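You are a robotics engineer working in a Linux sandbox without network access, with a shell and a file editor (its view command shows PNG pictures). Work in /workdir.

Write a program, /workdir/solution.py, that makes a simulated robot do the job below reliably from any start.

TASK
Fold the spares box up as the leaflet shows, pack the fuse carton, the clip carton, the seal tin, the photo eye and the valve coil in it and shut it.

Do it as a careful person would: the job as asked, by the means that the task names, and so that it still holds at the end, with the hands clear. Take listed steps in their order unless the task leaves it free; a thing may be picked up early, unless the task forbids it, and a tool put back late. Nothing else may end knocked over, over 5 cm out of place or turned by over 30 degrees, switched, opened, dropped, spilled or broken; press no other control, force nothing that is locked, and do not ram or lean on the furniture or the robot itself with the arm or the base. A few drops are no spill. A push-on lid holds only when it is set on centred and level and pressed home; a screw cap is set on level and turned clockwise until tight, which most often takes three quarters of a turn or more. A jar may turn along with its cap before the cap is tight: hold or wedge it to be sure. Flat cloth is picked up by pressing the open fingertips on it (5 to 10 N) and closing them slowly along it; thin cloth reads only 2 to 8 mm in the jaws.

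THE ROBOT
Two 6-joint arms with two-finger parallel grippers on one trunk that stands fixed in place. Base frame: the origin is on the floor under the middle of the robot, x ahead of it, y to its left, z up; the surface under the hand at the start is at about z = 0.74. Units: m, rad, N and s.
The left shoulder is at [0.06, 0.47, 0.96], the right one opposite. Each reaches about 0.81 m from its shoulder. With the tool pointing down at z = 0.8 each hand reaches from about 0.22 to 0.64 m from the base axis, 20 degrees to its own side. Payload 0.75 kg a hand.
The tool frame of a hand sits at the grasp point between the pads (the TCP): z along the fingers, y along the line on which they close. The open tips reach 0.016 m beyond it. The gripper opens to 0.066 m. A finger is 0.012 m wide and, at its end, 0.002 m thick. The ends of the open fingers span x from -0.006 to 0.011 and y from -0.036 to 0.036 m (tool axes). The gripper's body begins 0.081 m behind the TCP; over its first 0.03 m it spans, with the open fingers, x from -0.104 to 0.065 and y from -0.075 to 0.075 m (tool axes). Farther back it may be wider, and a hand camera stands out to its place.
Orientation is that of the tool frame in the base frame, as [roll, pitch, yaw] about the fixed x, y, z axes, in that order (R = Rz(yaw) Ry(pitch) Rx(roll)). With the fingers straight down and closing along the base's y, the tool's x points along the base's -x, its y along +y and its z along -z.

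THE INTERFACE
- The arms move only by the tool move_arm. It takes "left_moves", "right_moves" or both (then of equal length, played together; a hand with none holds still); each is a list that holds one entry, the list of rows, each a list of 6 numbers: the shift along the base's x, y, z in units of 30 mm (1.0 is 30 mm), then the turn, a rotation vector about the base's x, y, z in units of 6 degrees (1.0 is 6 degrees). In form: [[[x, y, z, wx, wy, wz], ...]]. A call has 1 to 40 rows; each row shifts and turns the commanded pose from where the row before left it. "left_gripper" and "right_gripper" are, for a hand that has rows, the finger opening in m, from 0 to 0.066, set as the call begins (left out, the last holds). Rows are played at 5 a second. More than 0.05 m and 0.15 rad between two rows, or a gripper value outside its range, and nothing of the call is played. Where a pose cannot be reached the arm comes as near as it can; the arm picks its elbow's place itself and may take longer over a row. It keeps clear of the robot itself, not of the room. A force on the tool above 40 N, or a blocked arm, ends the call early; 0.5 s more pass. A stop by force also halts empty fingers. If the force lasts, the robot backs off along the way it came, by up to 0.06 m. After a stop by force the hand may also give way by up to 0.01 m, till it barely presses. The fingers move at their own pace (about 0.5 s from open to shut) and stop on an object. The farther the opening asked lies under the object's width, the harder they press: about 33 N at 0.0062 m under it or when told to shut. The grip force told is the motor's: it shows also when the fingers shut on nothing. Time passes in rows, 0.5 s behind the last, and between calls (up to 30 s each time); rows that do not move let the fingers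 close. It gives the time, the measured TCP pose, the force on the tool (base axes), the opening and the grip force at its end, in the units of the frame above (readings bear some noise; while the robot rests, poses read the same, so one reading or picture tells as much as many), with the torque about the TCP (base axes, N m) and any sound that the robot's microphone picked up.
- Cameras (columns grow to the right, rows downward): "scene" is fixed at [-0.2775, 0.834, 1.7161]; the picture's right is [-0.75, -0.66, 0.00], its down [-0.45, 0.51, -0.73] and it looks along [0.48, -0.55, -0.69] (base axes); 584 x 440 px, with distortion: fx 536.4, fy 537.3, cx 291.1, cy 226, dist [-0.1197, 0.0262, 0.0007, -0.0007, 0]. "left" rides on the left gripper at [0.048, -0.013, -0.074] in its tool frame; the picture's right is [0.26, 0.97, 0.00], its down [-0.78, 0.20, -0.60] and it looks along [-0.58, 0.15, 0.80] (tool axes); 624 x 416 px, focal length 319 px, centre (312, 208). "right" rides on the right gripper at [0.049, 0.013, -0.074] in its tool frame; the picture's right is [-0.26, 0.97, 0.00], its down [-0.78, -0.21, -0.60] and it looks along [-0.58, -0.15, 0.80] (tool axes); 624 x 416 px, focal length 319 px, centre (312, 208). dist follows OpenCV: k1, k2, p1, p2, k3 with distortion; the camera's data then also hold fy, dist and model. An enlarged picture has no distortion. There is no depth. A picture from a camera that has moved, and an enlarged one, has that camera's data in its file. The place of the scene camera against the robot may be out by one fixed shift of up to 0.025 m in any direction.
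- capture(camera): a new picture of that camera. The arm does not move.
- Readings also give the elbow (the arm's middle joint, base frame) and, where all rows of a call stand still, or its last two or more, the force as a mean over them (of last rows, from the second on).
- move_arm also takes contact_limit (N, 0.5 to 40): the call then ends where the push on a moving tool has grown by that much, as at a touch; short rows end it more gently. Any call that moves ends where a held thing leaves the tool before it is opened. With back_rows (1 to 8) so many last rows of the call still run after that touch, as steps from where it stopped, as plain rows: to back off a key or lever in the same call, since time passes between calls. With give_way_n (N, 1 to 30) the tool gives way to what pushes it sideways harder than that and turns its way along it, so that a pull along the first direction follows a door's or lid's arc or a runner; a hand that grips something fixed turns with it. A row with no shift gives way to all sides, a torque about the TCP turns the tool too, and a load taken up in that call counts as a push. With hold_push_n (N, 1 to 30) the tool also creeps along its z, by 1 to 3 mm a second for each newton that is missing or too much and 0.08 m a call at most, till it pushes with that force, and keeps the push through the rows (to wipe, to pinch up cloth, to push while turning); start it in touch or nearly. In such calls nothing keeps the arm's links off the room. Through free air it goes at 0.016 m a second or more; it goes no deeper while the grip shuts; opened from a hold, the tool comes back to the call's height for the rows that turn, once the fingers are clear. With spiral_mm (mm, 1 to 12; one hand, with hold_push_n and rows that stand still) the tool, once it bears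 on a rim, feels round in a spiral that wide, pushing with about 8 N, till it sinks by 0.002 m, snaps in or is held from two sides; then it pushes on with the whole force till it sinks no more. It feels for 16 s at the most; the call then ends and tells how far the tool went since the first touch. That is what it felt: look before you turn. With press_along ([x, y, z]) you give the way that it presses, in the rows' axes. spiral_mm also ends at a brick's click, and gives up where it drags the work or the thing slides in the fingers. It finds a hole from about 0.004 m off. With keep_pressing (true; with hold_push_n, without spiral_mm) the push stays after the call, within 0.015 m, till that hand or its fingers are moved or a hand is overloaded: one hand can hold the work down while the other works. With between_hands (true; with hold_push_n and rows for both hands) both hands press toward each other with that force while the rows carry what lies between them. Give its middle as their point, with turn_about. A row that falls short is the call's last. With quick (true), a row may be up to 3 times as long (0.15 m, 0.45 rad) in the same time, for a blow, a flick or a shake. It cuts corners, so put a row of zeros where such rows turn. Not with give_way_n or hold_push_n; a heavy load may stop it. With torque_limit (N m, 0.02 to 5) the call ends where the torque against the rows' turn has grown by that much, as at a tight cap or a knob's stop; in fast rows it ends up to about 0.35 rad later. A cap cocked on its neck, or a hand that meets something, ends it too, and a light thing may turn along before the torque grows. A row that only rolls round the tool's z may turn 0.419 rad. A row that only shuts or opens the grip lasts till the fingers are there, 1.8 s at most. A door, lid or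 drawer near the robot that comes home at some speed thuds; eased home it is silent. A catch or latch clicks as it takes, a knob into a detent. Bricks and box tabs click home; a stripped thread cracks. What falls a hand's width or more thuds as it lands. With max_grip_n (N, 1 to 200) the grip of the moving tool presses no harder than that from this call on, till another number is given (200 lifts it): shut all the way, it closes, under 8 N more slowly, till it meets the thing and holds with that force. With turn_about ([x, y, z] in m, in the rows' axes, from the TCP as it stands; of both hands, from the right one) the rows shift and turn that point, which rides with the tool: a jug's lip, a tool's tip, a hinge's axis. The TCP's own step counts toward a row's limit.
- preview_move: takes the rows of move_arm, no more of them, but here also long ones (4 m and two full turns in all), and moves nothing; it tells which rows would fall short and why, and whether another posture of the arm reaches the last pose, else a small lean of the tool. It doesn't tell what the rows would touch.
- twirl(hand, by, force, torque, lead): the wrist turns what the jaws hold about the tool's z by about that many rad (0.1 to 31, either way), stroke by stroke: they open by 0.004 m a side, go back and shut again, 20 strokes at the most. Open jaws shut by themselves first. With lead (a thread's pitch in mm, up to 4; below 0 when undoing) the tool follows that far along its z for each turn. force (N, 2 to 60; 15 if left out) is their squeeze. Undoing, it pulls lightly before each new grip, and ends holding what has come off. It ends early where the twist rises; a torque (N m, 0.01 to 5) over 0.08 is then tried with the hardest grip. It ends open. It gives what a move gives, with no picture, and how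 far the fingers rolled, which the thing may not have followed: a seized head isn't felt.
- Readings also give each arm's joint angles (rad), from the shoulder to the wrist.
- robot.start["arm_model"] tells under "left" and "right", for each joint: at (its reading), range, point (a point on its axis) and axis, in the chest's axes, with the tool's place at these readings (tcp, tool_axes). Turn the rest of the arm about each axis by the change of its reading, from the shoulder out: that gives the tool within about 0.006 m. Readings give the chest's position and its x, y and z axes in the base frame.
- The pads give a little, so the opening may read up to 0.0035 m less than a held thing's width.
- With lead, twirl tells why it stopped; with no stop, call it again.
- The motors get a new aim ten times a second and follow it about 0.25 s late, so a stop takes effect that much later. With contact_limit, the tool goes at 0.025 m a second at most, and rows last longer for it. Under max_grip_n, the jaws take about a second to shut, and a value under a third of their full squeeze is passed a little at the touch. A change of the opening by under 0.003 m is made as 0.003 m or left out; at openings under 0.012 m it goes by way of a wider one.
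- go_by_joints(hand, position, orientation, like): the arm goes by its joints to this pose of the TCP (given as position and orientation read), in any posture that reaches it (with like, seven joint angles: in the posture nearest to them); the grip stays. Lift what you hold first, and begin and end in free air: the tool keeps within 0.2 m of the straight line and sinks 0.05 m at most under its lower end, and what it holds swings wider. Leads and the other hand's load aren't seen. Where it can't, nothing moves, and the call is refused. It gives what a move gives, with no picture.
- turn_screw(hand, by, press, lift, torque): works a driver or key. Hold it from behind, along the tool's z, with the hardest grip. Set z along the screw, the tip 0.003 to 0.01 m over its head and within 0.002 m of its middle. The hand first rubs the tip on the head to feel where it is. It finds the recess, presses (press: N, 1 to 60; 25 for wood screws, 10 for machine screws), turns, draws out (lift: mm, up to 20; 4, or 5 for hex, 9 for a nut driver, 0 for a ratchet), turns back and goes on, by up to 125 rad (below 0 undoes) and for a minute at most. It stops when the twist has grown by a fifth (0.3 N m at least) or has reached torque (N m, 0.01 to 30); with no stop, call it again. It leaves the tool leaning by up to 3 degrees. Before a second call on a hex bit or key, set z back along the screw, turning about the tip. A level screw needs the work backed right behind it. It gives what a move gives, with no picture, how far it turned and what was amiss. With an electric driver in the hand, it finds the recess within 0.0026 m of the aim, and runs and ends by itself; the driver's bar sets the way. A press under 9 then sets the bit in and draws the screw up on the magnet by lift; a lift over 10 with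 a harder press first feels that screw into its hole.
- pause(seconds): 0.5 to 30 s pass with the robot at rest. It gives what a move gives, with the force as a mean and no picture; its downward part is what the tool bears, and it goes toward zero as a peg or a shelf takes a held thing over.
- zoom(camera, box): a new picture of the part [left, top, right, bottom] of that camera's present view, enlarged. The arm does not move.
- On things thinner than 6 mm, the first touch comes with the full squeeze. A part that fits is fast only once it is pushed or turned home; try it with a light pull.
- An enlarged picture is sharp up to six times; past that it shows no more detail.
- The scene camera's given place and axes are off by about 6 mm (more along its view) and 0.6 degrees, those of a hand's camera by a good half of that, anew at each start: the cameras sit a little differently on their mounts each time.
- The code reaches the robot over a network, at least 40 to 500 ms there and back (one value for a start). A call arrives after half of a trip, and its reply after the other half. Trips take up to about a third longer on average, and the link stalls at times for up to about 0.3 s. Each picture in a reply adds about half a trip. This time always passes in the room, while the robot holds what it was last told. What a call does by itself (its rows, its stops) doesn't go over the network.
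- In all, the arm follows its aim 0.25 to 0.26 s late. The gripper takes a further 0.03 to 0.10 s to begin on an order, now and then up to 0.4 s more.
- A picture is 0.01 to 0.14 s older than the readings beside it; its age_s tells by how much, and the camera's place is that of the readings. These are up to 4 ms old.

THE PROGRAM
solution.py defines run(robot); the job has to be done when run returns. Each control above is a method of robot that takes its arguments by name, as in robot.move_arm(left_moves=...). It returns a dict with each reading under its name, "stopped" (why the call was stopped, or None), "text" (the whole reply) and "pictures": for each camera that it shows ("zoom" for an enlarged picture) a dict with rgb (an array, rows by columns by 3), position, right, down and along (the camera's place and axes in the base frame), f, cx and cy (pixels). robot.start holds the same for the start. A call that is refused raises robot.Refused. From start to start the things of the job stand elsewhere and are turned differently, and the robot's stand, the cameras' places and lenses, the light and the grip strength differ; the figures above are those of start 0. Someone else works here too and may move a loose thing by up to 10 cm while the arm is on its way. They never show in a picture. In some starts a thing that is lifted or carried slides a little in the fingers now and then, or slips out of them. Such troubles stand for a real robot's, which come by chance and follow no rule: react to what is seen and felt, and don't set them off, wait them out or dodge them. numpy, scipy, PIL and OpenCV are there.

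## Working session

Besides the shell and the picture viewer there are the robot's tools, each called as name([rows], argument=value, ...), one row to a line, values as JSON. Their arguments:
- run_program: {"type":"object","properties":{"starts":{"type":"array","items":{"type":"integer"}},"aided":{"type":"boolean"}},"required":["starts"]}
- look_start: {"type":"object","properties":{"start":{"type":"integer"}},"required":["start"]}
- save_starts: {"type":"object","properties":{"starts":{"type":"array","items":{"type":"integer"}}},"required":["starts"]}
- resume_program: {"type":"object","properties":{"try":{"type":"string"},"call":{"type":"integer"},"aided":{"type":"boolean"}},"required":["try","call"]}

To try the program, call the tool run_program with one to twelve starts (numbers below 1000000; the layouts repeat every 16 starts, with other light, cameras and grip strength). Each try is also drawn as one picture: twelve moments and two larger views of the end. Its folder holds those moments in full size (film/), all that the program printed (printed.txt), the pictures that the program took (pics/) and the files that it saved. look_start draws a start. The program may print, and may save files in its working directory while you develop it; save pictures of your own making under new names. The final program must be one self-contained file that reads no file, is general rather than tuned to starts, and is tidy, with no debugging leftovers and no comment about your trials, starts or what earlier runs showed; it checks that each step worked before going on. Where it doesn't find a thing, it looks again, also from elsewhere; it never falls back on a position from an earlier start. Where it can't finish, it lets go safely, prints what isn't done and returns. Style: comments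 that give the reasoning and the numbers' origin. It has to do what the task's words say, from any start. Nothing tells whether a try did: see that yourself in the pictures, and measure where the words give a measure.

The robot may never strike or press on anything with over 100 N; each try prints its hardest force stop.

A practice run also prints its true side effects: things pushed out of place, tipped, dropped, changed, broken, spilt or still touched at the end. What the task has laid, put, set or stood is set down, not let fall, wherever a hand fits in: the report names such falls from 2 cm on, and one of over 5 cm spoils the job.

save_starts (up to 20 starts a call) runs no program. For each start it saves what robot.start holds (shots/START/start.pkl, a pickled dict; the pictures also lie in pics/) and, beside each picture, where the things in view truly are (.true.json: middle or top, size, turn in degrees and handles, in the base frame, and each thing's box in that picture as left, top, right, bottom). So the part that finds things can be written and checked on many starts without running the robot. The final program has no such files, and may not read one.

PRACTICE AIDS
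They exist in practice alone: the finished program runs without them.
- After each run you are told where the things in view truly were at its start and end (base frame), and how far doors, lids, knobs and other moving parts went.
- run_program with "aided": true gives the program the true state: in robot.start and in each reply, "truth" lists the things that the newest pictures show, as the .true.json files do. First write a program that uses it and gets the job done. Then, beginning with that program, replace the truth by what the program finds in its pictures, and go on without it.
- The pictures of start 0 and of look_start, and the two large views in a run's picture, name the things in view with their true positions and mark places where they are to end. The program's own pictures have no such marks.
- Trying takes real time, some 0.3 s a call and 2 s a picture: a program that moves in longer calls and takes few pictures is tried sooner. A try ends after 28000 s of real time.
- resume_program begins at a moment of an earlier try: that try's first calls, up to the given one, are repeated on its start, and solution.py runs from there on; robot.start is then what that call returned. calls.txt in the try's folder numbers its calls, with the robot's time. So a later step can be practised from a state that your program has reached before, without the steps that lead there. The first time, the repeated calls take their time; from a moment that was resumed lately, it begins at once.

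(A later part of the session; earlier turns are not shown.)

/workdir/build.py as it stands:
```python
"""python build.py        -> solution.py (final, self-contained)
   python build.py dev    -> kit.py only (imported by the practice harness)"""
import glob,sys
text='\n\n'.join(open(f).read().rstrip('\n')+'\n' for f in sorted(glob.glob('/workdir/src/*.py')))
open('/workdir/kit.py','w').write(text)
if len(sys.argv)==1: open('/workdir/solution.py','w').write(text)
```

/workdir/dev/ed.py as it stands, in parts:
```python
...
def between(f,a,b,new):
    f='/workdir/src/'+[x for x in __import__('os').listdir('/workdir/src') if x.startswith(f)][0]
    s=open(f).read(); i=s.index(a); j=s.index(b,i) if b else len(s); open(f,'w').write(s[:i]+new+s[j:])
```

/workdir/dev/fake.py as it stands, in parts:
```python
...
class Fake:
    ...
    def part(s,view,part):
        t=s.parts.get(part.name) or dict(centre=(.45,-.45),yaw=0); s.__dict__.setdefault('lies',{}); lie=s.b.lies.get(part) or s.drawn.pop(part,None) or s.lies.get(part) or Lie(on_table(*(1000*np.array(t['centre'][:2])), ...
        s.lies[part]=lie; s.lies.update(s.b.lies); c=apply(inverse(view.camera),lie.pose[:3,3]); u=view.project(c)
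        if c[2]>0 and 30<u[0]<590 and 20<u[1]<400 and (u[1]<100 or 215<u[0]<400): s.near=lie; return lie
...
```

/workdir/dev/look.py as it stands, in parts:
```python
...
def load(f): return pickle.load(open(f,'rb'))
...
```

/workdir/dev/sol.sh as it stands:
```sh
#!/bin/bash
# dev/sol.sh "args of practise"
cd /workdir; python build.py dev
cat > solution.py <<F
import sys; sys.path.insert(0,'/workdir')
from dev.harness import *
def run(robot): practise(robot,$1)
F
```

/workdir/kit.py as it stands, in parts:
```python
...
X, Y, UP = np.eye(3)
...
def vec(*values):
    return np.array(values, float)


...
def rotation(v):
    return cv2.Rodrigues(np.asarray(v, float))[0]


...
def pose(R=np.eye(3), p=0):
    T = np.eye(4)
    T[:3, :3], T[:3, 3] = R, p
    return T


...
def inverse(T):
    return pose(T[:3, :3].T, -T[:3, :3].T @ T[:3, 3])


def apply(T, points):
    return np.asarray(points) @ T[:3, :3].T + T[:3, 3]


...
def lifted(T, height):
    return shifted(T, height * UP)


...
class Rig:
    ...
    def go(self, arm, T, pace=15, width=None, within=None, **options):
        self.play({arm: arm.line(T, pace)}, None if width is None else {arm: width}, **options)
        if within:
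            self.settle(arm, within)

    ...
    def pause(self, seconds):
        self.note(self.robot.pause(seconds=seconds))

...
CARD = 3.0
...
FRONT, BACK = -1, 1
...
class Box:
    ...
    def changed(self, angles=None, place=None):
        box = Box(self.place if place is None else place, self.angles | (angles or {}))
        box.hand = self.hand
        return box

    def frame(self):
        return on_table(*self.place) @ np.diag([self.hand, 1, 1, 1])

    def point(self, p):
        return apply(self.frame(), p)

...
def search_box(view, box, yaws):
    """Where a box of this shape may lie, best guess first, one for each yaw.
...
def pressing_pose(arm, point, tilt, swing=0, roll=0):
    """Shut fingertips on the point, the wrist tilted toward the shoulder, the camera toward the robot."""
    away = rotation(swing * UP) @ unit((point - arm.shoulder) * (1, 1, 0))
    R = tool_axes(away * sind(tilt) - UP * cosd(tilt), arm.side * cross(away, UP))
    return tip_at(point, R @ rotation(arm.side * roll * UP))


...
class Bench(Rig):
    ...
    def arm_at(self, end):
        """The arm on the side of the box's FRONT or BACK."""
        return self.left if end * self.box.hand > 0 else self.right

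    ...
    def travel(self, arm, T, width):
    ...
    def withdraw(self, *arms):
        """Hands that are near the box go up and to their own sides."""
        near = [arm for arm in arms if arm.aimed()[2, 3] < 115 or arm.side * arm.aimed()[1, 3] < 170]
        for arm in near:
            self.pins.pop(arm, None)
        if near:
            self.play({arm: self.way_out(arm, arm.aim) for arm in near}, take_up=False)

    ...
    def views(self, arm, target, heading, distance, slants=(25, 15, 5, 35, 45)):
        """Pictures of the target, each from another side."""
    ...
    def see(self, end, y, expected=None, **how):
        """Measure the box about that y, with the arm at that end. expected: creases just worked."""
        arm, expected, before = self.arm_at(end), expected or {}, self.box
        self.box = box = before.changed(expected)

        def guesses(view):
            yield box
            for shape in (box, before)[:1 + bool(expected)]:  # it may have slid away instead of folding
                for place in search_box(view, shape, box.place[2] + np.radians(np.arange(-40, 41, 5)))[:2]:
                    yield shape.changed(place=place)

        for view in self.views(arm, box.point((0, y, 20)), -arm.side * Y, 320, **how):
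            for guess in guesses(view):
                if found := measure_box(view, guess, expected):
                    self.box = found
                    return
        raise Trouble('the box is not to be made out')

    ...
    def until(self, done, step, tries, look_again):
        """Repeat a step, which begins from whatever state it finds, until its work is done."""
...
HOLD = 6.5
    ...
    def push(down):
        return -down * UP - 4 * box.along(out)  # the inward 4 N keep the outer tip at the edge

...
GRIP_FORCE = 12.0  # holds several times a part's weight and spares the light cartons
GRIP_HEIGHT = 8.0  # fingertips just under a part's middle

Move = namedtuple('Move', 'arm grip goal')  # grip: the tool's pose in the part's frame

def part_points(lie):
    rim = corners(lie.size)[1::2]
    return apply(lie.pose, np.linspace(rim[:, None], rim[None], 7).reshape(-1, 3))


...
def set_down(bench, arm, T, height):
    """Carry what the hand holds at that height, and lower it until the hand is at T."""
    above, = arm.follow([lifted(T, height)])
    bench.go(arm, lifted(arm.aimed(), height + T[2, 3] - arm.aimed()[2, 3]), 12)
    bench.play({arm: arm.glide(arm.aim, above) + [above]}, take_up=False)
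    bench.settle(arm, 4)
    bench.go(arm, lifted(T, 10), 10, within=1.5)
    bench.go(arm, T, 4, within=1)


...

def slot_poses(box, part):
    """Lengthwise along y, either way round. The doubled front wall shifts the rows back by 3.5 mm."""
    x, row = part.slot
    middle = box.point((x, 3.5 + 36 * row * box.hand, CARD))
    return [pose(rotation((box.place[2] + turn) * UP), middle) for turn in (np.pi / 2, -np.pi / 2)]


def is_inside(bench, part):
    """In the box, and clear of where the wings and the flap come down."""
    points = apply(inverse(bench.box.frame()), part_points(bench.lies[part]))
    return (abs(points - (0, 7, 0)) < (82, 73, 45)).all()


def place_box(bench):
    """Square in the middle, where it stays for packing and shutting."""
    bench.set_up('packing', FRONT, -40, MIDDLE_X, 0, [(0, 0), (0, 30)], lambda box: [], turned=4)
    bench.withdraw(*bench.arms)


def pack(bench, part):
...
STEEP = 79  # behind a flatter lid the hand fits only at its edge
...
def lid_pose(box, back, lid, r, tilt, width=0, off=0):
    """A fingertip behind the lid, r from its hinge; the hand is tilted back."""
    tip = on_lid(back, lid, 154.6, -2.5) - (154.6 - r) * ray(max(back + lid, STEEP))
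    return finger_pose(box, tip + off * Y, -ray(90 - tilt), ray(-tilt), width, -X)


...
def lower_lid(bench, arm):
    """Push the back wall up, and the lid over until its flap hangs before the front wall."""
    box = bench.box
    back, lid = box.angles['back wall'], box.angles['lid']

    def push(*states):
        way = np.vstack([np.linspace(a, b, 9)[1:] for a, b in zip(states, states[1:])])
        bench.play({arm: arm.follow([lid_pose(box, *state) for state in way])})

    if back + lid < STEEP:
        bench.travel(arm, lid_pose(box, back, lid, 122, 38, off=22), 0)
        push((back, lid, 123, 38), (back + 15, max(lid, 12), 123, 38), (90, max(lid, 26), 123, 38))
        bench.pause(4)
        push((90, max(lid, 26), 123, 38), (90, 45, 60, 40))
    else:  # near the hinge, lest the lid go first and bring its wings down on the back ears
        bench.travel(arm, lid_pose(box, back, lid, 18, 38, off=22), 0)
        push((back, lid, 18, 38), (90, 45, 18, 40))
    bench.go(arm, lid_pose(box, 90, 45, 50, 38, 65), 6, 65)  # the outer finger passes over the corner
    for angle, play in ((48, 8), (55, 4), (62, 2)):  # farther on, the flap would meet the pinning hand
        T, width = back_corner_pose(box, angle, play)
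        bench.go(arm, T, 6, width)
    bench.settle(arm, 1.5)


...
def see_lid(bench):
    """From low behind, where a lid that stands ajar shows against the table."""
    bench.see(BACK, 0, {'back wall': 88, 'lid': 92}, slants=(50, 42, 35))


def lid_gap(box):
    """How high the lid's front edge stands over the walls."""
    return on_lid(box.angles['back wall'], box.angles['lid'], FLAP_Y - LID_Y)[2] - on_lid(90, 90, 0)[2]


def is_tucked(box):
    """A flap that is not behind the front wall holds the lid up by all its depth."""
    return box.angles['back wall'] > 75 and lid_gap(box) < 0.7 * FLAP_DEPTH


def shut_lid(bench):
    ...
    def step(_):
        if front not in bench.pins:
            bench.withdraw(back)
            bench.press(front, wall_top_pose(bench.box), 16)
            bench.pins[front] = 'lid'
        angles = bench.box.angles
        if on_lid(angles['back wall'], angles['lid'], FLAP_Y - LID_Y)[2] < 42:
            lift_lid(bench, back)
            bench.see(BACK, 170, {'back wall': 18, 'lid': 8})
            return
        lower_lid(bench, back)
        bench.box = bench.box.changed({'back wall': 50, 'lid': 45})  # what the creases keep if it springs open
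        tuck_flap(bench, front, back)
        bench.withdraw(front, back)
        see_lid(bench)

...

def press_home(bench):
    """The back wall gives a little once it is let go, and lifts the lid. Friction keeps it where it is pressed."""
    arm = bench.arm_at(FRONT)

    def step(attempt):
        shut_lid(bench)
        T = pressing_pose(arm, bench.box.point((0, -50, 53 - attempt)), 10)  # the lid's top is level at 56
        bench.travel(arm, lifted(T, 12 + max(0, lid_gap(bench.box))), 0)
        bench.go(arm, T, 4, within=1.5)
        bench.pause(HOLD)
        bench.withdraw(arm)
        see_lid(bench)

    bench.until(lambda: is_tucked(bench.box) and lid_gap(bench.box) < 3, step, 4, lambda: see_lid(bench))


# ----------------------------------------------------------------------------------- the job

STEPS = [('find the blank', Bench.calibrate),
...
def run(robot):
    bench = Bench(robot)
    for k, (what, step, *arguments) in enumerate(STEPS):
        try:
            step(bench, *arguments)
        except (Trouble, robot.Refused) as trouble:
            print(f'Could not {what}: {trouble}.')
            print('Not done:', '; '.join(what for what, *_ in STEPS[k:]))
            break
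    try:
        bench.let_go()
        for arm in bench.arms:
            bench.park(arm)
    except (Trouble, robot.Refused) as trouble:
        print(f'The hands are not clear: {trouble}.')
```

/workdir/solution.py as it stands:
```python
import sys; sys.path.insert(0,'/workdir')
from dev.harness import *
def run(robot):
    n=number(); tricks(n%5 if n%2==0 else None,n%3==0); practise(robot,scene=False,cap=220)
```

```bash
cd /workdir; python - <<'F'
from dev.ed import *
sub('h',"    bench.go(arm, T, 4, within=1)\n","    bench.go(arm, T, 4)\n")
between('h',"def slot_poses","def place_box",'''def slot_poses(box, part):
    """Lengthwise along y, either way round, with 9 mm to spare at each end."""
    x, row = part.slot
    middle = box.point(INSIDE + (x, 33.5 * row * box.hand, 0))
    return [pose(rotation((box.place[2] + turn) * UP), middle) for turn in (np.pi / 2, -np.pi / 2)]


def is_inside(bench, part):
    """In the box, and clear of where the wings and the flap come down."""
    points = apply(inverse(bench.box.frame()), part_points(bench.lies[part]))
    return (abs(points - INSIDE) < (82, 73.5, 42)).all()


''')
sub('h',"GRIP_HEIGHT = 8.0  # fingertips just under a part's middle\n","GRIP_HEIGHT = 8.0  # fingertips just under a part's middle\nINSIDE = vec(0, 5.5, CARD)  # middle of the floor that the doubled front wall and the flap leave free\n")
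sub('h',"""lambda box: [], turned=4)
    bench.withdraw(*bench.arms)
""","""lambda box: [], turned=4)
    bench.withdraw(*bench.arms)
    bench.see(FRONT, -40)  # the finger takes it along a little as it leaves
""")
between('f',"        def guesses(view):","        for view in self.views(arm, box.point((0, y, 20))","""        def guesses(view):
            shapes = (box, before)[:1 + bool(expected)]  # it may have sprung back, or slid instead of folding
            yield from shapes
            for shape in shapes:
                for place in search_box(view, shape, box.place[2] + np.radians(np.arange(-40, 41, 5)))[:2]:
                    yield shape.changed(place=place)

""")
between('i',"    if back + lid < STEEP:","    bench.go(arm, lid_pose(box, 90, 45, 50, 38, 65)","""    if lid < 39:
        bench.travel(arm, lid_pose(box, back, lid, 122, 38, off=22), 0)
        push((back, lid, 123, 38), (back + 15, max(lid, 12), 123, 38), (90, max(lid, 26), 123, 38))
        bench.pause(4)
        push((90, max(lid, 26), 123, 38), (90, 45, 60, 40))
    else:  # near the hinge, or a lid creased this far would bring its wings down on the back ears
        bench.travel(arm, lid_pose(box, back, lid, 18, 48, off=45), 0)
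        push((back, lid, 18, 48), (90, 45, 18, 48), (90, 45, 18, 40))
""")
sub('i',"{'back wall': 50, 'lid': 45}","{'back wall': 49, 'lid': 35}")
between('i',"def press_home",None,'''def press_home(bench):
    """The back wall gives a little once it is let go, and lifts the lid. Friction keeps it where it is pressed."""
    arm, presses = bench.arm_at(FRONT), 0

    def step(_):
        nonlocal presses
        shut_lid(bench)
        T = pressing_pose(arm, bench.box.point((0, -50, 55.5 - 1.5 * presses)), 10)  # level, its top is at 56
        bench.travel(arm, lifted(T, 12 + max(0, lid_gap(bench.box))), 0)
        bench.go(arm, T, 4, within=1.5)
        bench.pause(HOLD)
        bench.withdraw(arm)
        see_lid(bench)
        presses += 1

    # The walls' rims blend with the lid's, so that a level lid reads up to 8 mm ajar.
    bench.until(lambda: presses and is_tucked(bench.box) and lid_gap(bench.box) < 11, step, 4, lambda: see_lid(bench))
''')
F
python build.py dev; python - <<'F'
import sys; sys.path.insert(0,'/workdir')
import pickle,glob,numpy as np
from kit import *
for d in sorted(glob.glob('/workdir/runs/076_*'))+sorted(glob.glob('/workdir/runs/075_*')):
    out=[]
    for f in sorted(glob.glob(d+'/data/*_box.pkl'),key=lambda f:int(f.split('/')[-1].split('_')[0]))[-6:]:
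        r=pickle.load(open(f,'rb'))
        if r['found'] and r['found'].angles['back wall']>75: out.append('%.0f/%.0f'%(lid_gap(r['found']),lid_gap(r['true'])))
    print(d[-11:],' '.join(out))
F
```

```text
076_start32 5/-1 6/-5 7/-1 8/-6 7/-7
076_start33 5/-0 5/-5 6/-6 5/-6 6/-6
076_start34 -3/3
076_start35 6/1 7/-6 7/-6 6/-6 6/-6
076_start36 6/-0 6/-4 6/-6 7/-6 6/-7
076_start37 7/3 7/-5 6/-6 8/-7 6/-5
076_start38 6/1 6/-6 6/-6 6/-6 6/-7
076_start39 7/4 7/-5 5/-6 4/-6 4/-7
075_start16 7/-3 10/8
075_start17 6/-4 8/2
075_start20 18/19
075_start22 10/7
075_start23 7/4 10/10
075_start24 
075_start25 7/-4 7/-4
075_start29 7/0 8/0
075_start30 9/9 7/4
075_start31 6/-5 5/-1
```

```bash
cd /workdir; python - <<'F'
from dev.ed import *
sub('j',"""        except (Trouble, robot.Refused) as trouble:
            print(f'Could not""","""        except Exception as trouble:  # whatever it was, the hands still have to get clear
            print(f'Could not""")
F
dev/sol.sh "scene=False,cap=220"; python dev/fake.py 4 | tail -2; python dev/fake.py 10 | tail -2; python build.py; cp solution.py dev/solution_077.py; python -m pyflakes solution.py 2>&1 | head; wc solution.py
```

```text
real 16 s calls 0:60 1:109 2:49 3:37 4:26 5:15 6:25 7:15 8:78 9:41 10:38 11:37 12:15 13:23 14:23 15:23 16:21 17:23 18:38 19:7 total 703
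sim 1282 s, cpu 16.3 s
real 17 s calls 0:61 1:78 2:50 3:37 4:26 5:15 6:25 7:15 8:78 9:41 10:38 11:37 12:15 13:34 14:23 15:42 16:21 17:23 18:39 19:7 total 705
sim 1297 s, cpu 17.1 s
python3.13: No module named pyflakes
 2148 13396 99229 solution.py
```

run_program(starts=[42,43,44,45,46,47,48,49])

```text
start 42: the program ran to its end; ended at 1727 s after 808 calls; force stops 0; side effects: none; picture: runs/077_start42/film.png
truly, at the start (base frame, m): spares box middle [0.478, 0.029, 0.741], turned -17.0 degrees; fuse carton middle [0.65, -0.275, 0.75], turned 112.0 degrees; spares box inside top [0.479, 0.031, 0.743], turned -17.0 degrees; clip carton middle [0.358, 0.508, 0.75], turned -137.0 degrees; seal tin middle [0.653, -0.134, 0.749], turned 9.0 degrees; photo eye middle [0.448, -0.248, 0.75], turned -25.0 degrees; valve coil middle [0.51, 0.444, 0.751], turned -155.0 degrees; spares box left front ear middle [0.329, -0.037, 0.741], turned to -0.0 degrees (shut 90.0, open 0.0); spares box wall top middle [0.437, -0.103, 0.741], turned to -0.0 degrees (shut 90.0, open 0.0); spares box inner wall middle [0.429, -0.131, 0.741], turned to -0.0 degrees (shut 90.0, open 0.0); spares box front wall middle [0.446, -0.074, 0.741], turned to -0.0 degrees (shut 90.0, open 0.0); spares box left side middle [0.36, 0.066, 0.741], turned to 0.0 degrees (shut 90.0, open 0.0); spares box left back ear middle [0.392, 0.168, 0.741], turned to 0.0 degrees (shut 90.0, open 0.0); spares box right front ear middle [0.564, -0.11, 0.741], turned to -0.0 degrees (shut 90.0, open 0.0); spares box left lid wing middle [0.434, 0.267, 0.741], turned to 0.0 degrees (shut 90.0, open 0.0); spares box right side middle [0.596, -0.007, 0.741], turned to 0.0 degrees (shut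 90.0, open 0.0)
truly, at the end (base frame, m): spares box middle [0.374, 0.0, 0.741], turned 0.0 degrees; spares box wall top middle [0.373, -0.079, 0.795], turned to 79.8 degrees (shut 90.0, open 0.0); spares box back wall middle [0.375, 0.083, 0.768], turned to 87.6 degrees (shut 90.0, open 0.0); spares box inner wall middle [0.374, -0.075, 0.77], turned to 99.4 degrees (shut 90.0, open 0.0); spares box lid middle [0.374, 0.007, 0.794], turned to 92.4 degrees (shut 90.0, open 0.0)
truly, parts that move: spares box left front ear turns from 90 (shut) to 0 (open) degrees: -0 at the start, -32.2 to 152.4 on the way, 89.6 at the end; spares box wall top turns from 90 (shut) to 0 (open) degrees: -0 at the start, -0.3 to 98.4 on the way, 79.8 at the end; spares box inner wall turns from 90 (shut) to 0 (open) degrees: -0 at the start, -0.1 to 110.3 on the way, 99.4 at the end; spares box front wall turns from 90 (shut) to 0 (open) degrees: -0 at the start, -0.1 to 90.6 on the way, 89.6 at the end; spares box left side turns from 90 (shut) to 0 (open) degrees: 0 at the start, 0 to 147.9 on the way, 88.9 at the end; spares box left back ear turns from 90 (shut) to 0 (open) degrees: 0 at the start, -32.1 to 152.1 on the way, 89.6 at the end; spares box right front ear turns from 90 (shut) to 0 (open) degrees: -0 at the start, -35.9 to 150.9 on the way, 89.6 at the end; spares box left lid wing turns from 90 (shut) to 0 (open) degrees: 0 at the start, 0 to 159 on the way, 90.3 at the end

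start 43: the program ran to its end; ended at 1641 s after 814 calls; force stops 0; side effects: none; picture: runs/077_start43/film.png
truly, at the start (base frame, m): spares box middle [0.346, -0.123, 0.741], turned -7.0 degrees; fuse carton middle [0.276, -0.375, 0.75], turned 173.0 degrees; spares box inside top [0.346, -0.121, 0.743], turned -7.0 degrees; clip carton middle [0.503, 0.367, 0.75], turned 153.0 degrees; seal tin middle [0.36, -0.444, 0.749], turned 49.0 degrees; photo eye middle [0.474, -0.428, 0.75], turned -69.0 degrees; valve coil middle [0.455, 0.28, 0.751], turned -75.0 degrees; spares box wall top middle [0.329, -0.26, 0.741], turned to -0.0 degrees (shut 90.0, open 0.0); spares box front wall middle [0.333, -0.23, 0.741], turned to -0.0 degrees (shut 90.0, open 0.0); spares box inner wall middle [0.325, -0.289, 0.741], turned to -0.0 degrees (shut 90.0, open 0.0); spares box right front ear middle [0.455, -0.245, 0.741], turned to -0.0 degrees (shut 90.0, open 0.0); spares box left back ear middle [0.238, -0.001, 0.741], turned to 0.0 degrees (shut 90.0, open 0.0); spares box left lid wing middle [0.262, 0.104, 0.741], turned to 0.0 degrees (shut 90.0, open 0.0); spares box back wall middle [0.36, -0.016, 0.741], turned to -0.0 degrees (shut 90.0, open 0.0); spares box lid middle [0.373, 0.087, 0.741], turned to 0.0 degrees (shut 90.0, open 0.0); spares box left front ear middle [0.211, -0.214, 0.741], turned to -0.0 degrees (shut 90.0, open 0.0)
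truly, at the end (base frame, m): spares box middle [0.369, -0.009, 0.741], turned -2.0 degrees; spares box wall top middle [0.367, -0.087, 0.795], turned to 88.9 degrees (shut 90.0, open 0.0); spares box back wall middle [0.371, 0.074, 0.768], turned to 87.7 degrees (shut 90.0, open 0.0); spares box inner wall middle [0.367, -0.083, 0.769], turned to 90.3 degrees (shut 90.0, open 0.0)
truly, parts that move: spares box wall top turns from 90 (shut) to 0 (open) degrees: -0 at the start, -0.5 to 98.3 on the way, 88.9 at the end; spares box front wall turns from 90 (shut) to 0 (open) degrees: -0 at the start, -0.1 to 90.6 on the way, 89.5 at the end; spares box inner wall turns from 90 (shut) to 0 (open) degrees: -0 at the start, -0 to 110.9 on the way, 90.3 at the end; spares box right front ear turns from 90 (shut) to 0 (open) degrees: -0 at the start, -29.7 to 150.7 on the way, 89.6 at the end; spares box left back ear turns from 90 (shut) to 0 (open) degrees: 0 at the start, -48.8 to 152 on the way, 89.7 at the end; spares box left lid wing turns from 90 (shut) to 0 (open) degrees: 0 at the start, 0 to 154.6 on the way, 90.3 at the end; spares box back wall turns from 90 (shut) to 0 (open) degrees: -0 at the start, -1.4 to 90.5 on the way, 87.7 at the end; spares box lid turns from 90 (shut) to 0 (open) degrees: 0 at the start, -0.8 to 93 on the way, 92.9 at the end

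start 44: the program ran to its end; ended at 325 s after 139 calls; force stops 0; side effects: none; picture: runs/077_start44/film.png
truly, at the start (base frame, m): spares box middle [0.377, -0.006, 0.741], turned -10.0 degrees; fuse carton middle [0.377, -0.385, 0.75], turned 145.0 degrees; spares box inside top [0.377, -0.004, 0.743], turned -10.0 degrees; clip carton middle [0.519, 0.39, 0.75], turned 68.0 degrees; seal tin middle [0.392, -0.298, 0.749], turned 28.0 degrees; photo eye middle [0.292, -0.258, 0.75], turned -175.0 degrees; valve coil middle [0.422, 0.34, 0.751], turned -94.0 degrees; spares box back wall middle [0.394, 0.101, 0.741], turned to 0.0 degrees (shut 90.0, open 0.0); spares box left back ear middle [0.273, 0.12, 0.741], turned to 0.0 degrees (shut 90.0, open 0.0); spares box inner wall middle [0.349, -0.171, 0.741], turned to 0.0 degrees (shut 90.0, open 0.0); spares box wall top middle [0.354, -0.142, 0.741], turned to 0.0 degrees (shut 90.0, open 0.0); spares box left side middle [0.255, 0.014, 0.741], turned to 0.0 degrees (shut 90.0, open 0.0); spares box front wall middle [0.359, -0.113, 0.741], turned to 0.0 degrees (shut 90.0, open 0.0); spares box lid middle [0.411, 0.202, 0.741], turned to -0.0 degrees (shut 90.0, open 0.0); spares box left lid wing middle [0.301, 0.224, 0.741], turned to 0.0 degrees (shut 90.0, open 0.0); spares box right front ear middle [0.48, -0.132, 0.741], turned to -0.0 degrees (shut 90.0, open 0.0)
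truly, at the end (base frame, m): spares box middle [0.377, -0.006, 0.741], turned -10.0 degrees; fuse carton middle [0.377, -0.385, 0.75], turned 145.0 degrees; spares box inside top [0.377, -0.004, 0.743], turned -10.0 degrees; clip carton middle [0.397, 0.43, 0.75], turned 30.0 degrees; seal tin middle [0.392, -0.298, 0.749], turned 28.0 degrees; photo eye middle [0.292, -0.258, 0.75], turned -175.0 degrees; valve coil middle [0.422, 0.34, 0.751], turned -94.0 degrees; spares box lid flap middle [0.428, 0.3, 0.741], turned to -0.0 degrees (shut 90.0, open 0.0); spares box left lid wing middle [0.301, 0.224, 0.741], turned to 0.0 degrees (shut 90.0, open 0.0); spares box lid middle [0.411, 0.202, 0.741], turned to -0.0 degrees (shut 90.0, open 0.0); spares box inner wall middle [0.349, -0.171, 0.741], turned to 0.0 degrees (shut 90.0, open 0.0); spares box wall top middle [0.354, -0.142, 0.741], turned to 0.0 degrees (shut 90.0, open 0.0); spares box left back ear middle [0.273, 0.12, 0.741], turned to 0.0 degrees (shut 90.0, open 0.0); spares box front wall middle [0.359, -0.113, 0.741], turned to 0.0 degrees (shut 90.0, open 0.0); spares box right lid wing middle [0.523, 0.187, 0.741], turned to 0.0 degrees (shut 90.0, open 0.0); spares box back wall middle [0.394, 0.101, 0.741], turned to 0.0 degrees (shut 90.0, open 0.0)
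truly, parts that move: spares box back wall turns from 90 (shut) to 0 (open) degrees: 0 at the start, 0 to 0 on the way, 0 at the end; spares box left back ear turns from 90 (shut) to 0 (open) degrees: 0 at the start, 0 to 0 on the way, 0 at the end; spares box inner wall turns from 90 (shut) to 0 (open) degrees: 0 at the start, 0 to 0 on the way, 0 at the end; spares box wall top turns from 90 (shut) to 0 (open) degrees: 0 at the start, 0 to 0 on the way, 0 at the end; spares box left side turns from 90 (shut) to 0 (open) degrees: 0 at the start, 0 to 0 on the way, 0 at the end; spares box front wall turns from 90 (shut) to 0 (open) degrees: 0 at the start, 0 to 0 on the way, 0 at the end; spares box lid turns from 90 (shut) to 0 (open) degrees: -0 at the start, -0 to -0 on the way, -0 at the end; spares box left lid wing turns from 90 (shut) to 0 (open) degrees: 0 at the start, 0 to 0 on the way, 0 at the end
Could not clear the work area: it is not done after 5 tries.
Not done: clear the work area; fold up the far side; fold up the near side; turn in the near back ear; turn in the far back ear; turn in the near front ear; turn in the far front ear; raise and lock the front wall; crease the near wing; crease the far wing; crease the flap; set the box square; pack the fuse carton; pack the clip carton; pack the seal tin; pack the photo eye; pack the valve coil; shut the lid; press it home

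start 45: the program ran to its end; ended at 1691 s after 807 calls; force stops 0; side effects: none; picture: runs/077_start45/film.png
truly, at the start (base frame, m): spares box middle [0.462, -0.147, 0.741], turned 5.0 degrees; fuse carton middle [0.612, -0.528, 0.75], turned 93.0 degrees; spares box inside top [0.462, -0.145, 0.743], turned 5.0 degrees; clip carton middle [0.483, 0.384, 0.75], turned 167.0 degrees; seal tin middle [0.393, -0.496, 0.749], turned 144.0 degrees; photo eye middle [0.585, -0.427, 0.75], turned 141.0 degrees; valve coil middle [0.579, 0.172, 0.751], turned 131.0 degrees; spares box left lid wing middle [0.331, 0.057, 0.741], turned to 0.0 degrees (shut 90.0, open 0.0); spares box left back ear middle [0.33, -0.05, 0.741], turned to 0.0 degrees (shut 90.0, open 0.0); spares box lid middle [0.444, 0.064, 0.741], turned to 0.0 degrees (shut 90.0, open 0.0); spares box left front ear middle [0.349, -0.264, 0.741], turned to -0.0 degrees (shut 90.0, open 0.0); spares box back wall middle [0.453, -0.039, 0.741], turned to -0.0 degrees (shut 90.0, open 0.0); spares box left side middle [0.339, -0.157, 0.741], turned to 0.0 degrees (shut 90.0, open 0.0); spares box inner wall middle [0.476, -0.314, 0.741], turned to -0.0 degrees (shut 90.0, open 0.0); spares box lid flap middle [0.435, 0.162, 0.741], turned to 0.0 degrees (shut 90.0, open 0.0); spares box wall top middle [0.474, -0.284, 0.741], turned to -0.0 degrees (shut 90.0, open 0.0)
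truly, at the end (base frame, m): spares box middle [0.38, -0.008, 0.741], turned -1.0 degrees; spares box wall top middle [0.379, -0.086, 0.795], turned to 85.8 degrees (shut 90.0, open 0.0); spares box inner wall middle [0.379, -0.082, 0.769], turned to 93.4 degrees (shut 90.0, open 0.0); spares box back wall middle [0.381, 0.075, 0.768], turned to 87.7 degrees (shut 90.0, open 0.0)
truly, parts that move: spares box left lid wing turns from 90 (shut) to 0 (open) degrees: 0 at the start, 0 to 155.8 on the way, 91.4 at the end; spares box left back ear turns from 90 (shut) to 0 (open) degrees: 0 at the start, -31.9 to 152.6 on the way, 89.5 at the end; spares box lid turns from 90 (shut) to 0 (open) degrees: 0 at the start, -1.1 to 94.1 on the way, 94.1 at the end; spares box left front ear turns from 90 (shut) to 0 (open) degrees: -0 at the start, -32 to 152.9 on the way, 89.6 at the end; spares box back wall turns from 90 (shut) to 0 (open) degrees: -0 at the start, -1.4 to 90.5 on the way, 87.7 at the end; spares box left side turns from 90 (shut) to 0 (open) degrees: 0 at the start, 0 to 147.8 on the way, 90 at the end; spares box inner wall turns from 90 (shut) to 0 (open) degrees: -0 at the start, -0 to 110.5 on the way, 93.4 at the end; spares box lid flap turns from 90 (shut) to 0 (open) degrees: 0 at the start, 0 to 123.4 on the way, 85.7 at the end

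start 46: the program ran to its end; ended at 1916 s after 869 calls; force stops 1, the hardest at 40 N; side effects: none; picture: runs/077_start46/film.png
truly, at the start (base frame, m): spares box middle [0.397, 0.041, 0.741], turned 33.0 degrees; fuse carton middle [0.39, -0.231, 0.75], turned -70.0 degrees; spares box inside top [0.396, 0.043, 0.743], turned 33.0 degrees; clip carton middle [0.27, 0.437, 0.75], turned -74.0 degrees; seal tin middle [0.545, -0.378, 0.749], turned 40.0 degrees; photo eye middle [0.261, -0.261, 0.75], turned 47.0 degrees; valve coil middle [0.43, 0.508, 0.751], turned -180.0 degrees; spares box right lid wing middle [0.375, 0.282, 0.741], turned to 0.0 degrees (shut 90.0, open 0.0); spares box right back ear middle [0.442, 0.198, 0.741], turned to 0.0 degrees (shut 90.0, open 0.0); spares box lid middle [0.282, 0.219, 0.741], turned to -0.0 degrees (shut 90.0, open 0.0); spares box back wall middle [0.338, 0.132, 0.741], turned to -0.0 degrees (shut 90.0, open 0.0); spares box right side middle [0.5, 0.108, 0.741], turned to 0.0 degrees (shut 90.0, open 0.0); spares box left side middle [0.293, -0.026, 0.741], turned to 0.0 degrees (shut 90.0, open 0.0); spares box lid flap middle [0.229, 0.301, 0.741], turned to 0.0 degrees (shut 90.0, open 0.0); spares box left front ear middle [0.352, -0.116, 0.741], turned to -0.0 degrees (shut 90.0, open 0.0); spares box left back ear middle [0.235, 0.065, 0.741], turned to 0.0 degrees (shut 90.0, open 0.0)
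truly, at the end (base frame, m): spares box middle [0.381, -0.011, 0.741], turned 0.0 degrees; spares box wall top middle [0.38, -0.089, 0.795], turned to 90.0 degrees (shut 90.0, open 0.0); spares box inner wall middle [0.38, -0.085, 0.768], turned to 89.2 degrees (shut 90.0, open 0.0); spares box back wall middle [0.381, 0.072, 0.768], turned to 87.7 degrees (shut 90.0, open 0.0)
truly, parts that move: spares box right lid wing turns from 90 (shut) to 0 (open) degrees: 0 at the start, 0 to 161.8 on the way, 95.1 at the end; spares box right back ear turns from 90 (shut) to 0 (open) degrees: 0 at the start, -27.9 to 151.2 on the way, 89.5 at the end; spares box lid turns from 90 (shut) to 0 (open) degrees: -0 at the start, -0.8 to 93.6 on the way, 93.6 at the end; spares box back wall turns from 90 (shut) to 0 (open) degrees: -0 at the start, -1.2 to 90.5 on the way, 87.7 at the end; spares box right side turns from 90 (shut) to 0 (open) degrees: 0 at the start, 0 to 147 on the way, 89.5 at the end; spares box left side turns from 90 (shut) to 0 (open) degrees: 0 at the start, 0 to 152.2 on the way, 90 at the end; spares box lid flap turns from 90 (shut) to 0 (open) degrees: 0 at the start, 0 to 122.6 on the way, 86.2 at the end; spares box left front ear turns from 90 (shut) to 0 (open) degrees: -0 at the start, -49.5 to 151.2 on the way, 89.6 at the end

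start 47: the program ran to its end; ended at 1695 s after 775 calls; force stops 0; side effects: none; picture: runs/077_start47/film.png
truly, at the start (base frame, m): spares box middle [0.374, -0.047, 0.741], turned -3.0 degrees; fuse carton middle [0.33, -0.281, 0.75], turned -2.0 degrees; spares box inside top [0.374, -0.046, 0.743], turned -3.0 degrees; seal tin middle [0.427, -0.426, 0.749], turned -4.0 degrees; photo eye middle [0.539, -0.321, 0.75], turned -76.0 degrees; valve coil middle [0.288, 0.282, 0.751], turned -108.0 degrees; spares box back wall middle [0.379, 0.061, 0.741], turned to -0.0 degrees (shut 90.0, open 0.0); spares box left back ear middle [0.257, 0.066, 0.741], turned to 0.0 degrees (shut 90.0, open 0.0); spares box lid middle [0.384, 0.164, 0.741], turned to 0.0 degrees (shut 90.0, open 0.0); spares box inner wall middle [0.367, -0.215, 0.741], turned to -0.0 degrees (shut 90.0, open 0.0); spares box wall top middle [0.368, -0.185, 0.741], turned to -0.0 degrees (shut 90.0, open 0.0); spares box left lid wing middle [0.272, 0.172, 0.741], turned to 0.0 degrees (shut 90.0, open 0.0); spares box left side middle [0.251, -0.042, 0.741], turned to 0.0 degrees (shut 90.0, open 0.0); spares box front wall middle [0.369, -0.156, 0.741], turned to -0.0 degrees (shut 90.0, open 0.0); spares box right back ear middle [0.502, 0.054, 0.741], turned to 0.0 degrees (shut 90.0, open 0.0); spares box left front ear middle [0.246, -0.149, 0.741], turned to -0.0 degrees (shut 90.0, open 0.0)
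truly, at the end (base frame, m): spares box middle [0.374, -0.012, 0.741], turned -3.0 degrees; spares box wall top middle [0.37, -0.091, 0.795], turned to 84.4 degrees (shut 90.0, open 0.0); spares box front wall middle [0.37, -0.094, 0.768], turned to 89.5 degrees (shut 90.0, open 0.0); spares box inner wall middle [0.37, -0.087, 0.769], turned to 94.8 degrees (shut 90.0, open 0.0); spares box back wall middle [0.379, 0.07, 0.768], turned to 89.7 degrees (shut 90.0, open 0.0)
truly, parts that move: spares box back wall turns from 90 (shut) to 0 (open) degrees: -0 at the start, -1.5 to 90.5 on the way, 89.7 at the end; spares box left back ear turns from 90 (shut) to 0 (open) degrees: 0 at the start, -41.7 to 151.2 on the way, 89.6 at the end; spares box lid turns from 90 (shut) to 0 (open) degrees: 0 at the start, -1.1 to 91.2 on the way, 91.2 at the end; spares box inner wall turns from 90 (shut) to 0 (open) degrees: -0 at the start, -0 to 109.8 on the way, 94.8 at the end; spares box wall top turns from 90 (shut) to 0 (open) degrees: -0 at the start, -0.8 to 98.4 on the way, 84.4 at the end; spares box left lid wing turns from 90 (shut) to 0 (open) degrees: 0 at the start, 0 to 158.5 on the way, 90.5 at the end; spares box left side turns from 90 (shut) to 0 (open) degrees: 0 at the start, 0 to 150.2 on the way, 89.3 at the end; spares box front wall turns from 90 (shut) to 0 (open) degrees: -0 at the start, -0.1 to 90.7 on the way, 89.5 at the end

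start 48: the program ran to its end; ended at 1712 s after 788 calls; force stops 1, the hardest at 40 N; side effects: none; picture: runs/077_start48/film.png
truly, at the start (base frame, m): spares box middle [0.369, 0.076, 0.741], turned -27.0 degrees; fuse carton middle [0.448, -0.277, 0.75], turned 168.0 degrees; spares box inside top [0.37, 0.078, 0.743], turned -27.0 degrees; clip carton middle [0.494, 0.446, 0.75], turned -136.0 degrees; seal tin middle [0.476, -0.349, 0.749], turned 14.0 degrees; photo eye middle [0.54, -0.206, 0.75], turned -29.0 degrees; valve coil middle [0.296, 0.437, 0.751], turned -29.0 degrees; spares box left side middle [0.259, 0.132, 0.741], turned to 0.0 degrees (shut 90.0, open 0.0); spares box left back ear middle [0.308, 0.228, 0.741], turned to 0.0 degrees (shut 90.0, open 0.0); spares box back wall middle [0.418, 0.172, 0.741], turned to -0.0 degrees (shut 90.0, open 0.0); spares box inner wall middle [0.292, -0.073, 0.741], turned to -0.0 degrees (shut 90.0, open 0.0); spares box wall top middle [0.306, -0.047, 0.741], turned to -0.0 degrees (shut 90.0, open 0.0); spares box front wall middle [0.319, -0.02, 0.741], turned to -0.0 degrees (shut 90.0, open 0.0); spares box left front ear middle [0.21, 0.036, 0.741], turned to -0.0 degrees (shut 90.0, open 0.0); spares box left lid wing middle [0.366, 0.318, 0.741], turned to 0.0 degrees (shut 90.0, open 0.0); spares box lid middle [0.465, 0.264, 0.741], turned to 0.0 degrees (shut 90.0, open 0.0)
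truly, at the end (base frame, m): spares box wall top middle [0.375, -0.078, 0.795], turned to 84.6 degrees (shut 90.0, open 0.0); spares box front wall middle [0.375, -0.081, 0.768], turned to 89.5 degrees (shut 90.0, open 0.0); spares box back wall middle [0.373, 0.083, 0.768], turned to 89.1 degrees (shut 90.0, open 0.0); spares box inner wall middle [0.375, -0.074, 0.769], turned to 94.6 degrees (shut 90.0, open 0.0)
truly, parts that move: spares box left side turns from 90 (shut) to 0 (open) degrees: 0 at the start, 0 to 149.6 on the way, 89.4 at the end; spares box left back ear turns from 90 (shut) to 0 (open) degrees: 0 at the start, -39.5 to 152.5 on the way, 89.6 at the end; spares box back wall turns from 90 (shut) to 0 (open) degrees: -0 at the start, -0.8 to 90.5 on the way, 89.1 at the end; spares box inner wall turns from 90 (shut) to 0 (open) degrees: -0 at the start, -0.2 to 109.6 on the way, 94.6 at the end; spares box wall top turns from 90 (shut) to 0 (open) degrees: -0 at the start, -0.7 to 98.5 on the way, 84.6 at the end; spares box front wall turns from 90 (shut) to 0 (open) degrees: -0 at the start, -0.1 to 90.7 on the way, 89.5 at the end; spares box left front ear turns from 90 (shut) to 0 (open) degrees: -0 at the start, -39.6 to 151.8 on the way, 89.6 at the end; spares box left lid wing turns from 90 (shut) to 0 (open) degrees: 0 at the start, 0 to 159.2 on the way, 90 at the end

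start 49: the program ran to its end; ended at 1802 s after 845 calls; force stops 0; side effects: none; picture: runs/077_start49/film.png
truly, at the start (base frame, m): spares box middle [0.402, 0.022, 0.741], turned -9.0 degrees; fuse carton middle [0.576, -0.222, 0.75], turned 39.0 degrees; spares box inside top [0.402, 0.024, 0.743], turned -9.0 degrees; clip carton middle [0.417, 0.423, 0.75], turned -179.0 degrees; seal tin middle [0.424, -0.301, 0.749], turned 16.0 degrees; photo eye middle [0.284, -0.235, 0.75], turned -31.0 degrees; valve coil middle [0.559, 0.389, 0.751], turned 42.0 degrees; spares box left back ear middle [0.297, 0.147, 0.741], turned to 0.0 degrees (shut 90.0, open 0.0); spares box left side middle [0.28, 0.041, 0.741], turned to 0.0 degrees (shut 90.0, open 0.0); spares box left front ear middle [0.264, -0.066, 0.741], turned to -0.0 degrees (shut 90.0, open 0.0); spares box inner wall middle [0.377, -0.144, 0.741], turned to -0.0 degrees (shut 90.0, open 0.0); spares box wall top middle [0.381, -0.114, 0.741], turned to -0.0 degrees (shut 90.0, open 0.0); spares box front wall middle [0.386, -0.085, 0.741], turned to -0.0 degrees (shut 90.0, open 0.0); spares box back wall middle [0.419, 0.129, 0.741], turned to -0.0 degrees (shut 90.0, open 0.0); spares box left lid wing middle [0.323, 0.251, 0.741], turned to 0.0 degrees (shut 90.0, open 0.0); spares box lid middle [0.434, 0.231, 0.741], turned to 0.0 degrees (shut 90.0, open 0.0)
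truly, at the end (base frame, m): spares box middle [0.371, -0.007, 0.741], turned -2.0 degrees; spares box wall top middle [0.367, -0.085, 0.794], turned to 91.3 degrees (shut 90.0, open 0.0); spares box front wall middle [0.367, -0.089, 0.768], turned to 89.5 degrees (shut 90.0, open 0.0); spares box inner wall middle [0.368, -0.082, 0.768], turned to 87.9 degrees (shut 90.0, open 0.0); spares box back wall middle [0.374, 0.076, 0.768], turned to 87.7 degrees (shut 90.0, open 0.0)
truly, parts that move: spares box left back ear turns from 90 (shut) to 0 (open) degrees: 0 at the start, -41.1 to 152.2 on the way, 89.7 at the end; spares box left side turns from 90 (shut) to 0 (open) degrees: 0 at the start, 0 to 150 on the way, 89.8 at the end; spares box left front ear turns from 90 (shut) to 0 (open) degrees: -0 at the start, -41.2 to 151.3 on the way, 89.6 at the end; spares box inner wall turns from 90 (shut) to 0 (open) degrees: -0 at the start, -0 to 110.7 on the way, 87.9 at the end; spares box wall top turns from 90 (shut) to 0 (open) degrees: -0 at the start, -0 to 97.8 on the way, 91.3 at the end; spares box front wall turns from 90 (shut) to 0 (open) degrees: -0 at the start, -0.1 to 90.7 on the way, 89.5 at the end; spares box back wall turns from 90 (shut) to 0 (open) degrees: -0 at the start, -0.4 to 90.5 on the way, 87.7 at the end; spares box left lid wing turns from 90 (shut) to 0 (open) degrees: 0 at the start, 0 to 154.3 on the way, 90.3 at the end
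```

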